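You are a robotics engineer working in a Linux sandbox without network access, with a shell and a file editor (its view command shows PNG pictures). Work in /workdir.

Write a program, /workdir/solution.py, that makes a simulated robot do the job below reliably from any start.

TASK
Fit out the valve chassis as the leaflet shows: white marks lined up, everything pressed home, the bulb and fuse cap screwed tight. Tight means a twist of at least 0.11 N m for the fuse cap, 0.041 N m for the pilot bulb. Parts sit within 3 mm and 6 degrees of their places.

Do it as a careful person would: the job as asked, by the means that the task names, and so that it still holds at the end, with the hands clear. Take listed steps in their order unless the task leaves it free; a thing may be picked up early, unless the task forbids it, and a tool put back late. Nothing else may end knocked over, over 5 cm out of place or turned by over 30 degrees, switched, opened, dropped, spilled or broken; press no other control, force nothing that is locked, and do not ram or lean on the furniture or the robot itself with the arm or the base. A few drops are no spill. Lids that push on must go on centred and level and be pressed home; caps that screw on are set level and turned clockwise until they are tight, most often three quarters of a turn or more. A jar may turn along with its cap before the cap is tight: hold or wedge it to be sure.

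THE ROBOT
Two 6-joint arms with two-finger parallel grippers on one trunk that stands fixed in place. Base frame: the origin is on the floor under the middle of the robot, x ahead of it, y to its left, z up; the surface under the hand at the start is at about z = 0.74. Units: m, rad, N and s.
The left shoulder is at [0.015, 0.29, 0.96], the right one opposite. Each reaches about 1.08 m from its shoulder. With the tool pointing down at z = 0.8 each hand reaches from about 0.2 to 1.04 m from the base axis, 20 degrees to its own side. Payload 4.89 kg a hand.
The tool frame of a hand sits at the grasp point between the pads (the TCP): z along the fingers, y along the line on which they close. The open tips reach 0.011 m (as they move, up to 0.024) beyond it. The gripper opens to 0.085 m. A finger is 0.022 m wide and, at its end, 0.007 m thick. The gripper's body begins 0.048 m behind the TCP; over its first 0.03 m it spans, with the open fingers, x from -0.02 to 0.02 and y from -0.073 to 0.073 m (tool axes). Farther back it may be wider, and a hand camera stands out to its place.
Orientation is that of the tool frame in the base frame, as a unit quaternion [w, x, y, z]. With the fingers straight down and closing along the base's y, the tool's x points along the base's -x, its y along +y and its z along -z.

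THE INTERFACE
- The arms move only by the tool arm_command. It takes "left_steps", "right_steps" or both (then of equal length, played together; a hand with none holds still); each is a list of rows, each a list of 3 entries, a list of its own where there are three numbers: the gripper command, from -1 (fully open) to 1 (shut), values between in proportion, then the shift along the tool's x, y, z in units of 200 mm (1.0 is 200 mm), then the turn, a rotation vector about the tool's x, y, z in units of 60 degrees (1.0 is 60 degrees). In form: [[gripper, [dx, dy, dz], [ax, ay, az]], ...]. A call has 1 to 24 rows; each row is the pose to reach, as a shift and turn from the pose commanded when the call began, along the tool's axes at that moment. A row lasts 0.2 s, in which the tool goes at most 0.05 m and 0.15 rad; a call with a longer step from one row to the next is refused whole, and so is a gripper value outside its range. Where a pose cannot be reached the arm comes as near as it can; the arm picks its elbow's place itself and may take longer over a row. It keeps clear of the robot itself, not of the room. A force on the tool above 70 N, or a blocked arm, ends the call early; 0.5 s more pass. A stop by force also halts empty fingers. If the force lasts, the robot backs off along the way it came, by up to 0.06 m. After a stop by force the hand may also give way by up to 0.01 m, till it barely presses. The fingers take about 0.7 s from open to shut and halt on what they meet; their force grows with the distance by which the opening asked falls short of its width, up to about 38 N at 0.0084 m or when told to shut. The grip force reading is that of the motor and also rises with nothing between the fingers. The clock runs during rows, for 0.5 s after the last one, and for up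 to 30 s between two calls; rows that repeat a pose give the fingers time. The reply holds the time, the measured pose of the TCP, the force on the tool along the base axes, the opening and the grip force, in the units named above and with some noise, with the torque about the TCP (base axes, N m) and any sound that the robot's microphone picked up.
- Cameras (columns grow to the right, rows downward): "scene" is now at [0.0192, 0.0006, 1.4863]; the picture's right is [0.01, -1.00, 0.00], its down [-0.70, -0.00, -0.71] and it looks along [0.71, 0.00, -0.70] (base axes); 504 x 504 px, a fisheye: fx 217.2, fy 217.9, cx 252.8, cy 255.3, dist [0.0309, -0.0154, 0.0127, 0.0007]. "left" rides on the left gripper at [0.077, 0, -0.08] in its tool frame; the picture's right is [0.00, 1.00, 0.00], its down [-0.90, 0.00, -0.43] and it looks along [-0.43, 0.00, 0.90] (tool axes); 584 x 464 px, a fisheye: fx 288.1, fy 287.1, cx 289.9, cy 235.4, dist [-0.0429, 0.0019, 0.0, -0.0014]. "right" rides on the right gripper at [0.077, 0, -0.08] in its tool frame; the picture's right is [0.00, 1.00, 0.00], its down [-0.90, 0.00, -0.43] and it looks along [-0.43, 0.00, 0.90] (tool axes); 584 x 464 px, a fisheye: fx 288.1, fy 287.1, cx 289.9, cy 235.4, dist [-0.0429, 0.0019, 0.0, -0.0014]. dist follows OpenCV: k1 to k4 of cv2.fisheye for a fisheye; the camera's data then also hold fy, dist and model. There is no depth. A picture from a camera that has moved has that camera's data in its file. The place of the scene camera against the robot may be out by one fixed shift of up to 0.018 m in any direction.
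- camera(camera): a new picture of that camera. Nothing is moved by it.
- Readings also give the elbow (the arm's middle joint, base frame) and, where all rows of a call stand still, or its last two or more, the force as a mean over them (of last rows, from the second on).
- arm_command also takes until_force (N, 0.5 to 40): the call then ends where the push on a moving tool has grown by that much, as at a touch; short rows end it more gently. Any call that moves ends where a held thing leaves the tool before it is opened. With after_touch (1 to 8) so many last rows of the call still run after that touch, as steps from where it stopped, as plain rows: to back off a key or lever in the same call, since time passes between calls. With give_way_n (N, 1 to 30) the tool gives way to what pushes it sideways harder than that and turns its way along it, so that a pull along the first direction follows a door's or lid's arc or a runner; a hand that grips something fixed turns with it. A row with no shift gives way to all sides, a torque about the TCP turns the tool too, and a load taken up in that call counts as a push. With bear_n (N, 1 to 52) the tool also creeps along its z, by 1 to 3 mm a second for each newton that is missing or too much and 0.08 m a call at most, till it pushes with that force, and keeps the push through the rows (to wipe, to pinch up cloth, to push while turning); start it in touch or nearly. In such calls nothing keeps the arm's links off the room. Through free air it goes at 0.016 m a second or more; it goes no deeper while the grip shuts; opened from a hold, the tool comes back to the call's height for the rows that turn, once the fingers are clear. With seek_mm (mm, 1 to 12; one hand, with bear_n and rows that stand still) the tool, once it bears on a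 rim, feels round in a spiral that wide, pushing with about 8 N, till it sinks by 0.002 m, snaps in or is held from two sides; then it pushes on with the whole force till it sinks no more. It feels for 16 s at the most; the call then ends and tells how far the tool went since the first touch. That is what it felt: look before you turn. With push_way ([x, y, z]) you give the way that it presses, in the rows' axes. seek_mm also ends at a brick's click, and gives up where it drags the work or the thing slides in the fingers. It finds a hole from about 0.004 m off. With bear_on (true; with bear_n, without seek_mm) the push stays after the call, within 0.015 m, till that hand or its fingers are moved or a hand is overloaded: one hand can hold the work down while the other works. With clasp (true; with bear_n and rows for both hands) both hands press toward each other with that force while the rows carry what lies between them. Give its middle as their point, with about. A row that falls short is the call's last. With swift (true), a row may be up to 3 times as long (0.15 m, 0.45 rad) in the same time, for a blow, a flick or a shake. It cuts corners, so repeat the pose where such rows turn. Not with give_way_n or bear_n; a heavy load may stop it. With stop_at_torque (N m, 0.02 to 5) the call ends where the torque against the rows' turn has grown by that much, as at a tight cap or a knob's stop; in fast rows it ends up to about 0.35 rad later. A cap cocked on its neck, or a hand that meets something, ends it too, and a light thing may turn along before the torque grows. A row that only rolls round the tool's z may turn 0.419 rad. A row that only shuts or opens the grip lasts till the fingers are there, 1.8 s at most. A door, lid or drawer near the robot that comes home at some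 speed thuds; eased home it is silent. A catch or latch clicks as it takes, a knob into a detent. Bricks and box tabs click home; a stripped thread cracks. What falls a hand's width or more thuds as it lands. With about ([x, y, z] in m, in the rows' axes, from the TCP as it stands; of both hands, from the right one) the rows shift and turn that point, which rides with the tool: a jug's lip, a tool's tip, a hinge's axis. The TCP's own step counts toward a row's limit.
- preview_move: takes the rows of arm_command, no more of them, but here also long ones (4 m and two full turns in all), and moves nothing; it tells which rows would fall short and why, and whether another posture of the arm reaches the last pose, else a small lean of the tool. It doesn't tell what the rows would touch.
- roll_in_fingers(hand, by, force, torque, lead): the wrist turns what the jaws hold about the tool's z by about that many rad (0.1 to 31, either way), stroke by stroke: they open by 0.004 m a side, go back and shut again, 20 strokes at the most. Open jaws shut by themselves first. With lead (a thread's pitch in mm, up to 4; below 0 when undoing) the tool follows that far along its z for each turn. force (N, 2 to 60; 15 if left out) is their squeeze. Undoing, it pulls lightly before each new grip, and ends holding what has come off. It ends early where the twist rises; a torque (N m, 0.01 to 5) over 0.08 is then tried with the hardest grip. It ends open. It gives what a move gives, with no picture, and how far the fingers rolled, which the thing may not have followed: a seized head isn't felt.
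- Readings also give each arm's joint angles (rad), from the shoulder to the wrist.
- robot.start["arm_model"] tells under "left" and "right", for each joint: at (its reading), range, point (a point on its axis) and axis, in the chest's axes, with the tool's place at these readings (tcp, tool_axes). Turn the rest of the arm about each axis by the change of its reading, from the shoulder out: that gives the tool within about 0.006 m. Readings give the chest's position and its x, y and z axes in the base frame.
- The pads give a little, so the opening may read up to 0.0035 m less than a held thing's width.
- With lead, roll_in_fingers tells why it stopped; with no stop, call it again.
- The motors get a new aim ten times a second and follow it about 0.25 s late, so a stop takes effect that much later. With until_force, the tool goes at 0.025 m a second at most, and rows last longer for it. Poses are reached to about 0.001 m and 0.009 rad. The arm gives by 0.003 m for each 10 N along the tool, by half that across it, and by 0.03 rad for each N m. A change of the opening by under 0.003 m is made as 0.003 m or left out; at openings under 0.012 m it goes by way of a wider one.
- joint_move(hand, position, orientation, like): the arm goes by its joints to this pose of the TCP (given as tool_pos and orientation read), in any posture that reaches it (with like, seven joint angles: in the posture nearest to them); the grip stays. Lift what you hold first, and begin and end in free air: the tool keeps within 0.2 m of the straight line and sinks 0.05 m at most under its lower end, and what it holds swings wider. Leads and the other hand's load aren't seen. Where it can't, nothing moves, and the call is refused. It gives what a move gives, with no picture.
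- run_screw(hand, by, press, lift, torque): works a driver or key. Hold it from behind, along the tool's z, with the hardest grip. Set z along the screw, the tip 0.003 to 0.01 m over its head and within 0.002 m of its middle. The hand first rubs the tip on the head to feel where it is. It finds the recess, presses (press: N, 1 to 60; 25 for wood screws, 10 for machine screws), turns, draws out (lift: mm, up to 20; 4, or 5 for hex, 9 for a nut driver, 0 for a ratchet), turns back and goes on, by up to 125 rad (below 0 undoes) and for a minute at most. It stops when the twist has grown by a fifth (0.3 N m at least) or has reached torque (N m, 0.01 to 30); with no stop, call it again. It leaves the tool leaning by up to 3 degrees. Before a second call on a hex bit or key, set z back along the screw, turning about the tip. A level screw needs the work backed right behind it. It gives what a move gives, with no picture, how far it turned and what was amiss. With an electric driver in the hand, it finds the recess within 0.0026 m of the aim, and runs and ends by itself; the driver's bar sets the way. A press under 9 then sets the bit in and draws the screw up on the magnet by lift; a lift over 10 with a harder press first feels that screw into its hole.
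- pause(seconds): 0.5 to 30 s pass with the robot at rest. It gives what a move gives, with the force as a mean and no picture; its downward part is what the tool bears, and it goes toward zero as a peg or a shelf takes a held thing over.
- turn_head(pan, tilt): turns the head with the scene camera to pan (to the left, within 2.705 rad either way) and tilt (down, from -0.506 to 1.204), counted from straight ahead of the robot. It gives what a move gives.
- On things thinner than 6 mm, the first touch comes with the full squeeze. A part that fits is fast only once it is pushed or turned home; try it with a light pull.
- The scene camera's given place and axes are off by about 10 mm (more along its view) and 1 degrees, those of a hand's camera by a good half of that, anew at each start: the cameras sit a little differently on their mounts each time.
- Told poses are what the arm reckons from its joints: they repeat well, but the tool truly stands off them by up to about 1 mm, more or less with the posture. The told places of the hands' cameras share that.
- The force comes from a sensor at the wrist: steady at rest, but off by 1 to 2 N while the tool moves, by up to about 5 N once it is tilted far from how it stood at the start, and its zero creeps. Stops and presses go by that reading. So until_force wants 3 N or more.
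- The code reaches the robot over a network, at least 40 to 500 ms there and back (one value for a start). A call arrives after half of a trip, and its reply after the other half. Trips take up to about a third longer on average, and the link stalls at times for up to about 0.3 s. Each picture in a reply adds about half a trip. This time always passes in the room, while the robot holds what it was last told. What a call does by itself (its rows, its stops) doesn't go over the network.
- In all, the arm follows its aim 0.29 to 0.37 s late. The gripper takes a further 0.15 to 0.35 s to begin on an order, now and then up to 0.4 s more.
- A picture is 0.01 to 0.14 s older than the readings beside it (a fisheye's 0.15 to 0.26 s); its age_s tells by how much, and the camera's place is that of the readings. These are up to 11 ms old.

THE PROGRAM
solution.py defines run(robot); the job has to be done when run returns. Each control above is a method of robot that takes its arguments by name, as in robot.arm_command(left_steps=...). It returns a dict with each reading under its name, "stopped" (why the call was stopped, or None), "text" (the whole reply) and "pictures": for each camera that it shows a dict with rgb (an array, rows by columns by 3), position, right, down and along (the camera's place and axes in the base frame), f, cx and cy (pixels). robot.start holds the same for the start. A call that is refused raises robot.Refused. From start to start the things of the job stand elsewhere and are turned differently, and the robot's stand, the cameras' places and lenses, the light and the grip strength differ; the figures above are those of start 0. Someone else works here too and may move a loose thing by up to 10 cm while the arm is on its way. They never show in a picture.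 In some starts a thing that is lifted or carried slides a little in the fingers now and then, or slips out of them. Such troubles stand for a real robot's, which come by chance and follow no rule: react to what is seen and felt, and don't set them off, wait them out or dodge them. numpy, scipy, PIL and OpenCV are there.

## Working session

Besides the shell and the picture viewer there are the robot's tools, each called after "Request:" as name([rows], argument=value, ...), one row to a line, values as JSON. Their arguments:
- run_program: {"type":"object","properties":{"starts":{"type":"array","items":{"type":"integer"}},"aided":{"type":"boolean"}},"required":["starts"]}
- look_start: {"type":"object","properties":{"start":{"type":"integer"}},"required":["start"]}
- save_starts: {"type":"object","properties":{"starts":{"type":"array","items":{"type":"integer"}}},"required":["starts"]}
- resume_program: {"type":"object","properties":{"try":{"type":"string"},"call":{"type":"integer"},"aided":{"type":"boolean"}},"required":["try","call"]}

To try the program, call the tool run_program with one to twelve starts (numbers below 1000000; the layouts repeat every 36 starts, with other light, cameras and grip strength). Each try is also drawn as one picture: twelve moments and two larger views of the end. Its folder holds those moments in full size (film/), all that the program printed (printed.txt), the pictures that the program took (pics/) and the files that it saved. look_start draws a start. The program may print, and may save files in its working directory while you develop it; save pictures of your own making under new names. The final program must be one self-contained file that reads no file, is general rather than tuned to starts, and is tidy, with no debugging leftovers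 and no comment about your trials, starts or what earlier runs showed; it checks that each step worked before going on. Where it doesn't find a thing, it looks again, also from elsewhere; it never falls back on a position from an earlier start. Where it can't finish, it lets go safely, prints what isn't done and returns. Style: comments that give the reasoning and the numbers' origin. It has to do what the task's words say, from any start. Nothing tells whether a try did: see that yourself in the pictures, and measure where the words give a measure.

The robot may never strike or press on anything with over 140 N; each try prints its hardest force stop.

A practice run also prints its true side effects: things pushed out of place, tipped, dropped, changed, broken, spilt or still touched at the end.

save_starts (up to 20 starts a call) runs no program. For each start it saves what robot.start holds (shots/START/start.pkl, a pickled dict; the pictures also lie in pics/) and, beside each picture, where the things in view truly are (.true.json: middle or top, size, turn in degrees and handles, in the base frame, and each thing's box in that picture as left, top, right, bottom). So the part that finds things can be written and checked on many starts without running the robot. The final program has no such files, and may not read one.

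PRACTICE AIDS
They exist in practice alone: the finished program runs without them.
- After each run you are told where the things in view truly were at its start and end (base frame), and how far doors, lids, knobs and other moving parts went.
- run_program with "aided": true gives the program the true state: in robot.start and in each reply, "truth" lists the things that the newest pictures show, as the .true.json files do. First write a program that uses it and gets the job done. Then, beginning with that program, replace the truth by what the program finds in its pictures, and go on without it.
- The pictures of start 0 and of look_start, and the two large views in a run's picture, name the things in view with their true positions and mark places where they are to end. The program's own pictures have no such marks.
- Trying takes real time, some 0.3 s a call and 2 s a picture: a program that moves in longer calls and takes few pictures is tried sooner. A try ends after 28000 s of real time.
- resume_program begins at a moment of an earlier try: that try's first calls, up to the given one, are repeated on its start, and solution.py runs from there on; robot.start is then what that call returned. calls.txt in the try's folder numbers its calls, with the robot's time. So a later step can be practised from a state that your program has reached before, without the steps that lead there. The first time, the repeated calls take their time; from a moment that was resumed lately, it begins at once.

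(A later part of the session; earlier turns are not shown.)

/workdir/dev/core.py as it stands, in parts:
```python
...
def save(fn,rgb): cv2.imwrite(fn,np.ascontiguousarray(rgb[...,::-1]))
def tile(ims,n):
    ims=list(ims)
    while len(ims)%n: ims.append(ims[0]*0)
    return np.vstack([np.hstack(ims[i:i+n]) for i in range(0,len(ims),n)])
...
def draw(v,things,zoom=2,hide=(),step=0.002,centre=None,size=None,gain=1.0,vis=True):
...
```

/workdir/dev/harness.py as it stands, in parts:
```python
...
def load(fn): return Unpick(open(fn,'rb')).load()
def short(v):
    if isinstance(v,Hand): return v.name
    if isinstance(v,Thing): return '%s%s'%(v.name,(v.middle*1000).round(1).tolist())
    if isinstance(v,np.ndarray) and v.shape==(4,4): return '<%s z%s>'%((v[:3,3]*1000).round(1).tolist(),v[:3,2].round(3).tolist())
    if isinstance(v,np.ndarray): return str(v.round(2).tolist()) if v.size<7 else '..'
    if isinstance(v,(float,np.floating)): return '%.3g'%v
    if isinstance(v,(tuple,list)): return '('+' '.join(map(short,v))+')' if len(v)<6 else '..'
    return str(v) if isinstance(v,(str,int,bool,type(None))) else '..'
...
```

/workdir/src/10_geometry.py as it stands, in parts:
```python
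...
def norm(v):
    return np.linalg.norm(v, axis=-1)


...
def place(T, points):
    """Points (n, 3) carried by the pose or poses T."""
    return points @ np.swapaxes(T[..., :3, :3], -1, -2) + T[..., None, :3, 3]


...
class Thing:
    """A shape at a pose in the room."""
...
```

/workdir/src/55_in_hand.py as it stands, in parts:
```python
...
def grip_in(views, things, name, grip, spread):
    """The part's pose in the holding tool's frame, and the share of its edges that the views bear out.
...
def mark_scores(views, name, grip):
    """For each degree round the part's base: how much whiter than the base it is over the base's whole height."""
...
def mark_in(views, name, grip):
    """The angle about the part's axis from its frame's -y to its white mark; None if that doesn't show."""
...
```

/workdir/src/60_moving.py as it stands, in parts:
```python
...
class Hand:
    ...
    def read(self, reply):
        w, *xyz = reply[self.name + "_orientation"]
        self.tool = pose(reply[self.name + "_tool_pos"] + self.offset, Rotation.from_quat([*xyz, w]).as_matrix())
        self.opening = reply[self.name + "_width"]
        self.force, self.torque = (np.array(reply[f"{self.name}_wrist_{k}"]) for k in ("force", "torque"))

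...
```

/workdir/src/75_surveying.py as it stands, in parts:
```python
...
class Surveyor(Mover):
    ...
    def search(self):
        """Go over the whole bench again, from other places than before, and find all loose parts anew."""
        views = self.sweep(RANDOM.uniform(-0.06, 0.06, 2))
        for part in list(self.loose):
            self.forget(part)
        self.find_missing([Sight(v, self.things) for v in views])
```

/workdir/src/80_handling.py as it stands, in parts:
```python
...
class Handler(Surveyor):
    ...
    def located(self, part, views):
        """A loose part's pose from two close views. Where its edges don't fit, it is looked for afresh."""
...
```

```bash
cd /workdir; cat > dev/vlog.py <<'E'
"""vlog.py RUNS: one line per part: hands, supports, feet of pecks, snap, excess"""
import sys,re
for run in sys.argv[1:]:
    o=[]
    for l in open('runs/%s/log.txt'%run):
        w=l.split()
        if l.startswith('## FIT'): o.append('\n%s N%s '%(' '.join(w[2:-6])[:9],w[-1]))
        elif l.startswith('# foot'): o.append(w[2]+' ')
        elif l.startswith('# grip_in'): o.append('g%s '%re.search(r'([\d.]+)\) cpu',l)[1][1:4])
        elif l.startswith('# mark_in') and 'None' in l: o.append('nomark ')
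        elif l.startswith('# fitted_upright') and o: o.append('c%s '%re.search(r'([\d.]+)\) cpu',l)[1][1:4])
        elif l.startswith('# hand_over') and 'TROUBLE' not in l: o.append('>'+w[4][0].upper()+' ')
        elif l.startswith('# pick_up') and 'TROUBLE' not in l: o.append(w[-3][0].upper()+' ')
        elif l.startswith('# press_top') and 'TROUBLE' not in l: o.append('x%.1f '%float(w[-3]))
        elif l.startswith('# hole'): o.append('h%.1f '%float(w[-3]))
        elif l.startswith('# roll'): o.append('rT'[w[-3]=='True'])
        elif 'heard' in l: o.append('['+re.search(r"heard: ([^']*)",l)[1][:14]+'] ')
        elif re.match(r'[a-z ]+: ',l): o.append('!'+l.split(': ',1)[1][:26].strip()+'! ')
    print(run,''.join(o))
E
python dev/vlog.py 021_start0 021_start8 | cut -c1-330
```

```text
021_start0 
rectifier N50 L g.62 nomark >R g.66 c.81 47.1 47.1 [snap] x0.5 
capacitor N102 L g.63 >R g.71 c.83 47.5 47.5 [snap] x0.4 
output va N170 L g.66 >R g.64 c.80 47.7 47.7 [snap] x0.3 
output va N223 R g.60 >L g.59 >R g.70 c.84 47.2 47.2 [snap] x0.4 
small val N290 L g.63 nomark >R g.68 c.77 48.1 48.1 [snap] x0.3 
small val N345 L g.58 nomark >R g.59 c.86 58.8 58.8 58.5 58.4 58.8 58.8 58.8 58.6 58.7 58.7 58.8 58.8 58.5 58.8 58.2 58.5 58.7 58.6 58.7 !the small valve didn't fin! g.67 c.83 46.6 46.6 [snap] x0.4 
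small val N450 L g.60 nomark >R g.65 c.78 46.8 46.8 [snap] x0.3 
coil N502 L g.51 >R g.59 c.86 47.5 47.5 [snap] x0.2 
coil N572 L g.56 nomark >R g.49 c.85 57.2 52.7 50.6 52.2 58.1 57.4 57.6 57.2 58.0 50.2 53.2 50.4 51.3 58.3 50.0 58.3 56.4 57.5 57.8 57.3 58.2 58.2 57.0 !the coil didn't find its w! g.63 c.86 47.2 47.2 [snap] x0.5 
can N701 R g.66 h-0.2 >L g.87 c.74 41.2 41.2 [snap] x-0.5 
can N768 R g.54 h-0.4 >L g.85 c.85 41.5 41.5 [snap] x-0.5 
can N836 L g.70 h1.7 >R g.83 c.85 !the can met something on i! g.72 c.76 55.5 55.4 41.8 41.8 [snap] x0.2 
bulb N921 !the fingers met something! R g.63 >L g.74 >R g.59 c.69 51.3 rrrrrrrTTx0.1 
fuse N1017 R g.65 >L g.77 >R g.58 c.78 40.6 40.6 x0.2 
hood N1076 R g.52 h1.4 >L g.63 >R g.44 c.77 45.8 45.8 [snap] !no hand can get at the top! !no hand can get at the top! !no hand can get at the top! !no hand can get at the top! !no hand can get at the top! !no hand can get at the top! !no hand can get at the top! !no hand can get at the top! !no hand can get at the top! !no hand
021_start8 
rectifier N50 L g.58 nomark >R g.62 c.81 46.7 46.7 [snap] x0.3 
capacitor N104 L g.63 >R g.74 c.84 46.8 46.8 [snap] x0.4 
output va N158 L g.61 >R g.64 !no clear way for the arms! g.69 c.83 50.2 50.3 50.4 55.7 50.2 53.9 50.7 50.8 50.2 50.1 50.5 50.7 50.9 57.9 50.6 50.2 50.5 50.8 51.1 50.2 50.4 50.1 50.3 !the output valve didn't fi! g.65 c.82 46.3 46.3 [snap] x0.1 
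output va N279 L g.56 >R g.69 c.67 46.6 46.6 [snap] x0.1 
small val N332 L g.52 nomark >R g.65 c.84 46.4 46.4 [snap] x0.2 
small val N385 L g.59 nomark >R g.68 c.78 46.7 46.7 [snap] x0.0 
small val N439 L g.64 nomark >R g.68 c.80 46.9 46.9 [snap] x-0.1 
coil N491 L g.5 >R g.74 c.86 47.1 47.1 [snap] x0.3 
coil N545 L g.52 >R g.64 !no clear way for the arms! g.66 c.84 51.0 58.5 49.7 57.1 57.4 57.1 57.0 57.2 57.2 57.3 58.1 57.7 57.3 57.2 50.3 51.7 53.3 56.9 57.0 58.5 57.2 57.6 49.8 !the coil didn't find its w! g.76 c.84 46.5 46.5 [snap] x0.6 
can N667 R [thud, thud] g.69 h1.6 >L g.90 c.80 41.4 41.4 [snap] x-0.4 
can N733 !the can isn't as it was se! L g.65 h0.1 >R g.92 c.81 40.6 40.6 [snap] x-0.2 
can N803 !no can lies where a hand c! !no can lies where a hand c! !no can lies where a hand c! !no can lies where a hand c! !no can lies where a hand c! !no can lies where a hand c! !no can lies where a hand c! !no can lies where a hand c! !no can lies where a hand c! !no can lies where a hand c! 
```

```bash
cd /workdir; export OMP_NUM_THREADS=1 OPENBLAS_NUM_THREADS=1; grep -n "FIT can" -A22 runs/021_start8/log.txt | head -24 | cut -c1-250; cat > dev/vpick.py <<'E'
"""vpick.py run N..: the views of `located` calls with the things drawn"""
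import sys,glob; sys.path.insert(0,'/workdir/dev')
from harness import *
ims=[]; S=int(os.environ.get('S',330))
for a in sys.argv[1:]:
    run,n=a.split(':'); f=[x for x in sorted(glob.glob(f'runs/{run}/rec/*located*')) if int(os.path.basename(x)[:4])>=int(n)][0]
    (c,part,views),k,seen=load(f); part.T=c.located(part,views); print(f,short(part.T),[(t['name'],t['centre'],t['tilt']) for t in seen or [] if norm(t['centre']-part.middle)<0.03])
    ims+=[draw(v,[t for t in c.things if t.name not in('bench','leaflet')],zoom=float(os.environ.get('Z',1)),centre=part.middle,size=(S,S),gain=1.2) for v in views]
save('tmp/a.png',tile(ims,int(os.environ.get('N',4))))
E
python dev/vpick.py 021_start8:667 021_start0:921
```

```text
956:## FIT can (-124, 0) t 1323.2 N 667
957-# plan_pick can[608.5, -528.7, 758.8] -> (1.17 right <[-12.9, 0.0, 42.0] z[1.0, -0.0, -0.0]> 0.056) cpu 0.2
958-# plan_pick can[566.5, -486.2, 770.0] -> (1.48 right <[-9.7, -5.6, 0.6] z[0.75, 0.433, 0.5]> 0.056) cpu 1.0
959-# plan_pick can[423.8, -455.6, 759.3] -> (1.3 left <[-12.5, 0.0, 38.7] z[0.966, -0.0, 0.259]> 0.056) cpu 0.2
960-# plan_pick can[608.5, -528.7, 758.8] -> (1.17 right <[-12.9, 0.0, 42.0] z[1.0, -0.0, -0.0]> 0.056) cpu 0.2
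961-# plan_pick can[566.5, -486.2, 770.0] -> (1.48 right <[-9.7, -5.6, 0.6] z[0.75, 0.433, 0.5]> 0.056) cpu 1.0
962-# plan_pick can[423.8, -455.6, 759.3] -> (1.3 left <[-12.5, 0.0, 38.7] z[0.966, -0.0, 0.259]> 0.056) cpu 0.2
963-668 t1330.4 15   l p[479.6, 499.3, 1020.4] F[0.1, 0.3, 1.3] M[-0.04, -0.01, -0.02] w85.2 g0 r p[629.1, -576.5, 839.7] F[0.4, -1.3, -1.4] M[0.2, 0.1, -0.04] w0.0 g32
964-669 camera right
965-# refresh  -> None cpu 0.1
966-# plan_pick can[605.9, -527.1, 759.1] -> (1.17 right <[-12.9, 0.0, 42.0] z[1.0, -0.0, -0.0]> 0.056) cpu 0.1
967-670 t1333.7 9   l p[480.6, 500.0, 1019.6] F[-0.1, 0.1, 1.2] M[-0.03, -0.02, -0.02] w85.2 g0 r p[607.3, -528.4, 842.7] F[-0.1, 0.0, -0.9] M[0.02, -0.02, -0.02] w55.9 g0
968-671 camera right
969-# refresh  -> None cpu 0.1
970-# located can[605.7, -526.3, 759.2] -> <[580.9, -498.5, 759.1] z[0.661, -0.751, -0.008]> cpu 0.2
971-672 t1335.4 1   r p[609.1, -529.7, 810.8] F[-0.4, -1.4, -0.8] M[0.19, -0.06, 0.02] w55.9 g0
972-673 t1337.9 5 {'until_force': 6}  r p[609.5, -529.5, 771.5] F[0.5, -1.1, 0.3] M[0.18, 0.07, -0.01] w55.9 g0
973-674 t1339.6 1   r p[609.4, -529.5, 771.6] F[0.4, -1.0, 0.5] M[0.17, 0.04, -0.02] w36.4 g48
974-675 t1340.9 2   r p[609.4, -529.6, 783.4] F[0.0, -0.7, -1.1] M[0.11, 0.0, -0.04] w36.4 g49
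975-676 t1342.4 3   r p[609.2, -529.2, 841.4] F[0.2, 0.4, -0.7] M[-0.04, 0.05, -0.02] w36.4 g49
976-# pick_up can -> right cpu 1.8
977-677 t1348.5 22   l p[563.0, 150.2, 835.2] F[-0.5, 2.2, 3.6] M[0.11, -0.17, 0.2] w85.2 g0 r p[544.7, 83.5, 860.3] F[0.2, -1.2, 2.7] M[-0.31, 0.09, 0.06] w36.4 g48 ['heard: thud, thud']
978-678 camera left
--
runs/021_start8/rec/0671_located.pkl <[580.9, -498.5, 759.1] z[0.661, -0.751, -0.01]> [('screening can', [0.608, -0.529, 0.758], 90)]
runs/021_start0/rec/0926_located.pkl <[769.0, -265.7, 745.3] z[-0.997, 0.045, 0.064]> [('pilot bulb', [0.756, -0.265, 0.746], 90)]
```

View /workdir/tmp/a.png

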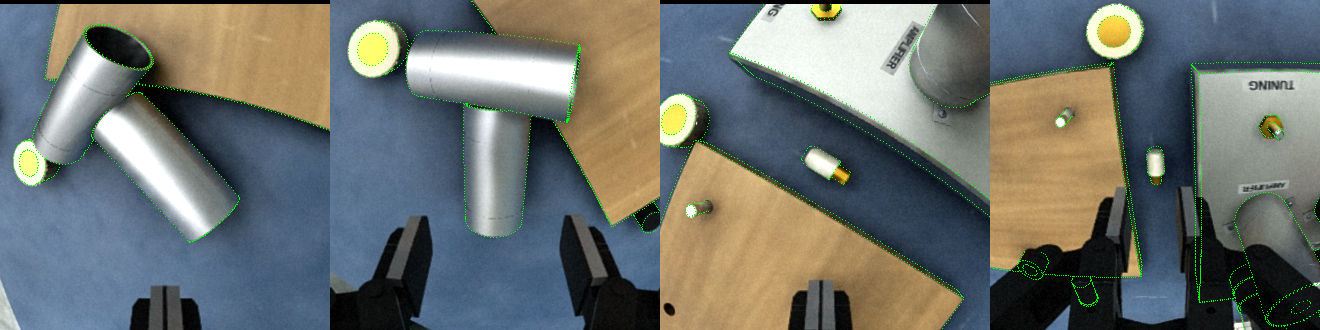

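```bash
cd /workdir; export OMP_NUM_THREADS=1 OPENBLAS_NUM_THREADS=1; grep -n "FIT bulb" -A32 runs/021_start0/log.txt | grep -v camera | cut -c1-250 | sed -e 's/M\[[^]]*\]//g' | tail -24; python dev/vlog.py 021_start7 021_start2 | cut -c1-200 | grep -E "!|rect|output"; grep -n "left the left" -B8 runs/021_start7/log.txt | head -12| sed -e 's/M\[[^]]*\]//g' | cut -c1-330
```

```text
1283-922 t1801.2 20   l p[481.1, 500.3, 1048.7] F[-0.4, 0.2, 0.2]  w85.3 g0 r p[795.2, -297.4, 849.6] F[-1.7, -0.5, 2.2]  w0.0 g27
1284-923 t1803.5 7   l p[479.6, 500.0, 1020.2] F[-0.2, 0.3, 0.5]  w85.3 g0 r p[791.9, -323.5, 800.1] F[-1.4, -0.8, 2.3]  w0.0 g27
1286-# refresh  -> None cpu 0.1
1287-# plan_pick bulb[756.1, -265.1, 746.0] -> (3.42 right <[-22.5, 0.0, 31.0] z[1.0, -0.0, -0.0]> 0.022) cpu 0.1
1288-925 t1806.9 10   l p[479.8, 500.1, 1020.1] F[0.2, 0.1, 0.9]  w85.3 g0 r p[741.1, -263.9, 838.8] F[0.3, -0.7, 1.1]  w22.0 g0
1290-# refresh  -> None cpu 0.1
1291-# located bulb[756.6, -265.0, 746.4] -> <[768.8, -265.7, 745.0] z[-0.994, 0.046, 0.096]> cpu 0.2
1292-927 t1808.6 1   r p[744.6, -265.1, 810.0] F[-1.6, 0.0, 1.0]  w22.0 g0
1293-928 t1811.2 5 {'until_force': 6}  r p[740.5, -264.9, 775.0] F[-1.6, 0.8, 1.8]  w22.0 g0 STOP stopped in row 5 (right hand): the force on the tool changed by as much as was asked; the commanded pose now l
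1294-# pick_up TROUBLE the fingers met something 5 mm short of the bulb
1295-bulb: the fingers met something 5 mm short of the bulb
1296-929 t1812.9 4   r p[741.3, -263.9, 838.4] F[-0.1, -0.7, 0.5]  w22.0 g0
1297-930 t1814.8 5   l p[479.8, 500.0, 1020.2] F[-0.6, -0.3, 0.2]  w85.3 g0 r p[810.4, -266.7, 901.8] F[-1.5, 0.0, 0.6]  w22.0 g0
1299-932 t1817.8 9   l p[480.0, 499.8, 1020.1] F[-0.4, -0.2, 0.0]  w85.3 g0 r p[811.3, -313.6, 893.1] F[-1.6, -1.8, 2.0]  w22.0 g0
1301-# refresh  -> None cpu 0.2
1302-# look_over  -> None cpu 0.3
1303-# plan_pick bulb[756.0, -265.0, 746.1] -> (3.27 right <[-22.5, 0.0, 29.0] z[1.0, -0.0, -0.0]> 0.022) cpu 0.1
1304-# plan_pick bulb[756.0, -265.0, 746.1] -> (3.27 right <[-22.5, 0.0, 29.0] z[1.0, -0.0, -0.0]> 0.022) cpu 0.1
1305-934 t1822.0 12   l p[479.7, 500.3, 1020.1] F[-0.6, 0.0, 0.2]  w85.3 g0 r p[817.7, -299.1, 797.6] F[-1.4, 0.3, 2.7]  w22.0 g0
1307-# refresh  -> None cpu 0.1
1308-# plan_pick bulb[756.2, -265.2, 746.0] -> (3.42 right <[-22.5, 0.0, 31.0] z[1.0, -0.0, -0.0]> 0.022) cpu 0.1
1309-936 t1825.1 8   l p[479.1, 499.3, 1019.5] F[-0.5, 0.1, 0.7]  w85.3 g0 r p[741.0, -265.0, 839.3] F[-0.7, -0.1, 0.5]  w22.0 g0
1311-# refresh  -> None cpu 0.1
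1312-# located bulb[756.6, -265.0, 746.2] -> <[769.0, -265.7, 745.3] z[-0.997, 0.049, 0.067]> cpu 0.2
rectifier N49 R g.66 >L g.73 c.74 46.5 46.5 [snap] x-1.3 
output va N159 L g.6 >R g.46 c.86 52.6 45.1 45.1 [snap] x-0.1 
output va N214 L g.62 >R g.70 c.84 46.2 46.2 [snap] x-0.1 
coil N468 !the coil left the left han! L g.55 nomark >R g.71 c.87 46.2 46.2 [snap] x-0.2 
hood N946 R g.68 h0.0 >L g.40 c.79 45.8 45.8 !no hand can get at the top! !no hand can get at the top! !no hand can get at the top! !no hand can get at the top! !no hand can get at the top! !no hand c
rectifier N50 L g.59 >R g.66 c.84 47.3 47.3 [snap] x0.9 
output va N174 L g.57 >R g.76 c.85 47.4 47.4 [snap] x-0.2 
output va N230 L g.51 >R g.72 c.80 47.1 47.1 [snap] x-0.4 
coil N547 L g.52 >R g.65 c.82 50.1 51.1 51.5 54.7 53.9 51.7 52.7 55.7 54.6 54.5 55.6 53.8 55.7 54.4 55.8 50.8 55.8 54.1 54.7 55.9 54.6 55.7 51.5 !the coil didn't find its w! g.71 c.83 47.7 47.7 [snap]
hood N1010 R g.54 h1.3 >L g.61 >R g.59 c.77 46.4 46.4 [snap] !no hand can get at the top! !no hand can get at the top! !no hand can get at the top! !no hand can get at the top! !no hand can get at the
656-# refresh  -> None cpu 0.1
657-# located coil[581.9, 109.2, 757.4] -> <[553.3, 84.5, 756.2] z[0.753, 0.658, -0.001]> cpu 0.2
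658-473 t938.9 1   l p[580.6, 109.7, 810.3] F[0.3, 0.2, -0.3]  w50.4 g0
659-474 t941.5 5 {'until_force': 6}  l p[580.6, 109.6, 769.3] F[0.2, -0.2, 0.5]  w50.4 g0
660-475 t943.2 1   l p[580.6, 109.6, 769.4] F[0.1, 0.0, 0.9]  w32.0 g51
661-476 t944.5 2   l p[580.7, 109.8, 781.3] F[0.6, 0.1, -0.8]  w32.0 g51
662-477 t946.0 3   l p[580.3, 109.8, 839.7] F[0.1, 0.0, -0.2]  w0.0 g35 STOP stopped in row 3 (left hand): the held thing left the tool; the commanded pose is now the measured one
663-478 t948.2 0 {'seconds': 1.5}  l p[580.3, 109.8, 839.7] F[0.2, -0.2, -0.3]  w0.0 g36 r p[480.3, -501.0, 1020.2] F[-0.9, -0.1, -0.2]  w0.0 g41
664:# pick_up TROUBLE the coil left the left hand
665:coil: the coil left the left hand
```

```bash
cd /workdir; export OMP_NUM_THREADS=1 OPENBLAS_NUM_THREADS=1; cat > dev/vslide.py <<'E'
import sys,re
for run in sys.argv[1:]:
    L=open('runs/%s/log.txt'%run).read().split('\n')
    for i,l in enumerate(L):
        if re.match(r'[a-z ]+: .*(way in|way down|slid|moved in)',l):
            a=[x for x in L[:i] if x.startswith(('# grip_in','# mark_in'))][-2:]; b=[x for x in L[i:] if x.startswith(('# grip_in','# mark_in'))][:2]
            f=lambda s:' '.join(re.sub(r'# \w+ [a-z ]+-> |cpu.*','',x) for x in s)
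            print(run[4:],l[:12],f(a),'=>',f(b))
E
python dev/vslide.py 021_start{0,2,7,8}; grep -E "mark_in|FIT" runs/021_start7/log.txt | head -9 | cut -c1-60; ls runs/021_start8/rec/*state* | tr '\n' ' '; ls runs/021_start7/rec/*grip_in* | head -3
```

```text
start0 small valve: (<[-0.2, -0.7, 72.6] z[-0.034, 0.007, -0.999]> 0.596)  2.89  => (<[4.7, 0.0, 75.9] z[-0.099, 0.001, -0.995]> 0.676)  -0.00853 
start0 coil: the co (<[0.9, -0.7, 73.1] z[-0.001, 0.007, -1.0]> 0.496)  3.14  => (<[0.9, -0.3, 75.9] z[0.002, 0.007, -1.0]> 0.63)  6.28 
start0 can: the can (<[-45.1, -0.0, 15.1] z[1.0, -0.006, -0.0]> 0.707)  (<[-0.2, -0.0, 81.6] z[0.005, 0.001, -1.0]> 0.836)  => (<[-4.9, 0.1, 80.0] z[0.062, -0.001, -0.998]> 0.727)  (<[-30.0, -0.0, 21.4] z[1.0, 0.0, 0.028]> 0.634) 
start2 coil: the co (<[-0.7, 0.2, 77.4] z[0.008, -0.0, -1.0]> 0.651)  6.28  => (<[-0.2, 0.2, 77.8] z[-0.0, -0.001, -1.0]> 0.717)  0 
start8 output valve (<[-0.1, 0.1, 88.7] z[-0.003, 0.001, -1.0]> 0.697)  6.29  => (<[-1.7, 0.2, 93.0] z[0.023, 0.001, -1.0]> 0.657)  6.26 
start8 coil: the co (<[0.4, -0.6, 77.5] z[-0.008, 0.004, -1.0]> 0.662)  0  => (<[1.1, -0.0, 81.2] z[-0.012, -0.001, -1.0]> 0.767)  0 
## FIT rectifier (-62, 66) t 71.1 N 49
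# mark_in rectifier -> 2.88 cpu 0.1
# mark_in rectifier -> 0.074 cpu 0.1
## FIT capacitor (0, 66) t 216.8 N 105
# mark_in capacitor -> 3.25 cpu 0.1
# mark_in capacitor -> -0.00132 cpu 0.1
## FIT output valve (62, 66) t 325.8 N 159
# mark_in output valve -> 2.34 cpu 0.1
# mark_in output valve -> 0.00774 cpu 0.1
runs/021_start8/rec/0050_state.pkl runs/021_start8/rec/0104_state.pkl runs/021_start8/rec/0158_state.pkl runs/021_start8/rec/0189_state.pkl runs/021_start8/rec/0248_state.pkl runs/021_start8/rec/0279_state.pkl runs/021_start8/rec/0332_state.pkl runs/021_start8/rec/0385_state.pkl runs/021_start8/rec/0439_state.pkl runs/021_start8/rec/0491_state.pkl runs/021_start8/rec/0545_state.pkl runs/021_start8/rec/0575_state.pkl runs/021_start8/rec/0634_state.pkl runs/021_start8/rec/0667_state.pkl runs/021_start8/rec/0733_state.pkl runs/021_start8/rec/0735_state.pkl runs/021_start8/rec/0803_state.pkl runs/021_start8/rec/0822_state.pkl runs/021_start8/rec/0844_state.pkl runs/021_start8/rec/0864_state.pkl runs/021_start8/rec/0884_state.pkl runs/021_start8/rec/0902_state.pkl runs/021_start8/rec/0922_state.pkl runs/021_start8/rec/0942_state.pkl runs/021_start8/rec/0963_state.pkl runs/021_start8/rec/0979_state.pkl runs/021_start8/rec/0997_state.pkl runs/021_start7/rec/0067_grip_in.pkl
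runs/021_start7/rec/0082_grip_in.pkl
runs/021_start7/rec/0122_grip_in.pkl
```

```bash
cd /workdir; export OMP_NUM_THREADS=1 OPENBLAS_NUM_THREADS=1; cat > tmp/t1.py <<'E'
import sys,glob; sys.path.insert(0,'/workdir/dev')
from harness import *
ims=[]
for f in ('0067','0082'):
    (a,k,seen)=load(f'runs/021_start7/rec/{f}_grip_in.pkl'); g,s=grip_in(*a); vs=a[0]; m=mark_in(vs,a[2],g); print(short(g),s,m,[np.round(mark_in([v],a[2],g) or np.nan,3) for v in vs])
    i=int(np.degrees(m)); print(mark_scores(vs,a[2],g)[np.arange(i-16,i+17,2)%360].round(2))
    ims+=[draw(v,[Thing('b',SHAPES[a[2]],v.holder@g)],zoom=1.5,centre=place(v.holder@g,Z[None]*0.025)[0],size=(220,220),gain=1.2) for v in vs]
save('tmp/a.png',tile(ims,4))
E
python tmp/t1.py; for s in 0 2 7 8; do grep -E "mark_in|hand_over|FIT" runs/021_start$s/log.txt | awk '/FIT/{p=0;next} /hand_over/{next} /None/{next} {v=$(NF-2); if(p){d=v; if(d>3.14)d-=6.283; printf "%.1f ",d*57.3}; p=1}'; echo; done
```

```text
<[-52.0, 0.3, 12.4] z[1.0, -0.002, 0.031]> 0.6619325250595817 2.877160824805862 [np.float64(nan), np.float64(nan), np.float64(2.876), np.float64(2.877)]
[-0.35 -0.3  -0.31 -0.33 -0.32  0.33  1.29  1.49  1.47  1.47  1.47  1.15  0.25 -0.06 -0.03 -0.01  0.01]
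<[-1.0, -0.7, 82.1] z[0.011, 0.008, -1.0]> 0.7295224166918208 0.07670700648304847 [np.float64(nan), np.float64(nan), np.float64(nan), np.float64(0.081)]
[-0.05 -0.09 -0.14 -0.07  0.65  1.21  1.43  1.45  1.45  1.46  1.38  1.17  0.82  0.4  -0.09 -0.4  -0.42]
-0.7 0.4 -0.2 1.3 -0.5 0.0 -0.2 
0.9 2.7 0.7 0.4 -0.2 -0.2 0.0 
4.2 -0.1 0.4 1.1 -0.7 0.1 0.0 
1.3 0.5 0.4 -1.3 0.3 0.0 0.0 0.0 0.0 
```

```bash
cd /workdir; wc -l src/* dev/*.py
```

```text
   287 src/10_geometry.py
    88 src/20_robot_model.py
   122 src/30_things.py
   124 src/40_views.py
   165 src/45_colours.py
   301 src/50_finding.py
    95 src/55_in_hand.py
   265 src/60_moving.py
    84 src/70_grasps.py
   196 src/75_surveying.py
   378 src/80_handling.py
   165 src/90_fitting.py
    89 src/95_job.py
     5 dev/allpics.py
    56 dev/ba0.py
    18 dev/cal.py
    35 dev/colfit.py
    36 dev/core.py
    35 dev/exp.py
   100 dev/harness.py
    89 dev/kin0.py
    27 dev/old1.py
    36 dev/old2.py
    40 dev/old3.py
     3 dev/setcol.py
     7 dev/sub.py
     8 dev/vgrip.py
    19 dev/vlog.py
    11 dev/vmark.py
     9 dev/vpick.py
    12 dev/vside.py
     8 dev/vslide.py
    10 dev/vspot.py
    40 dev/vsurvey.py
  2963 total
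```

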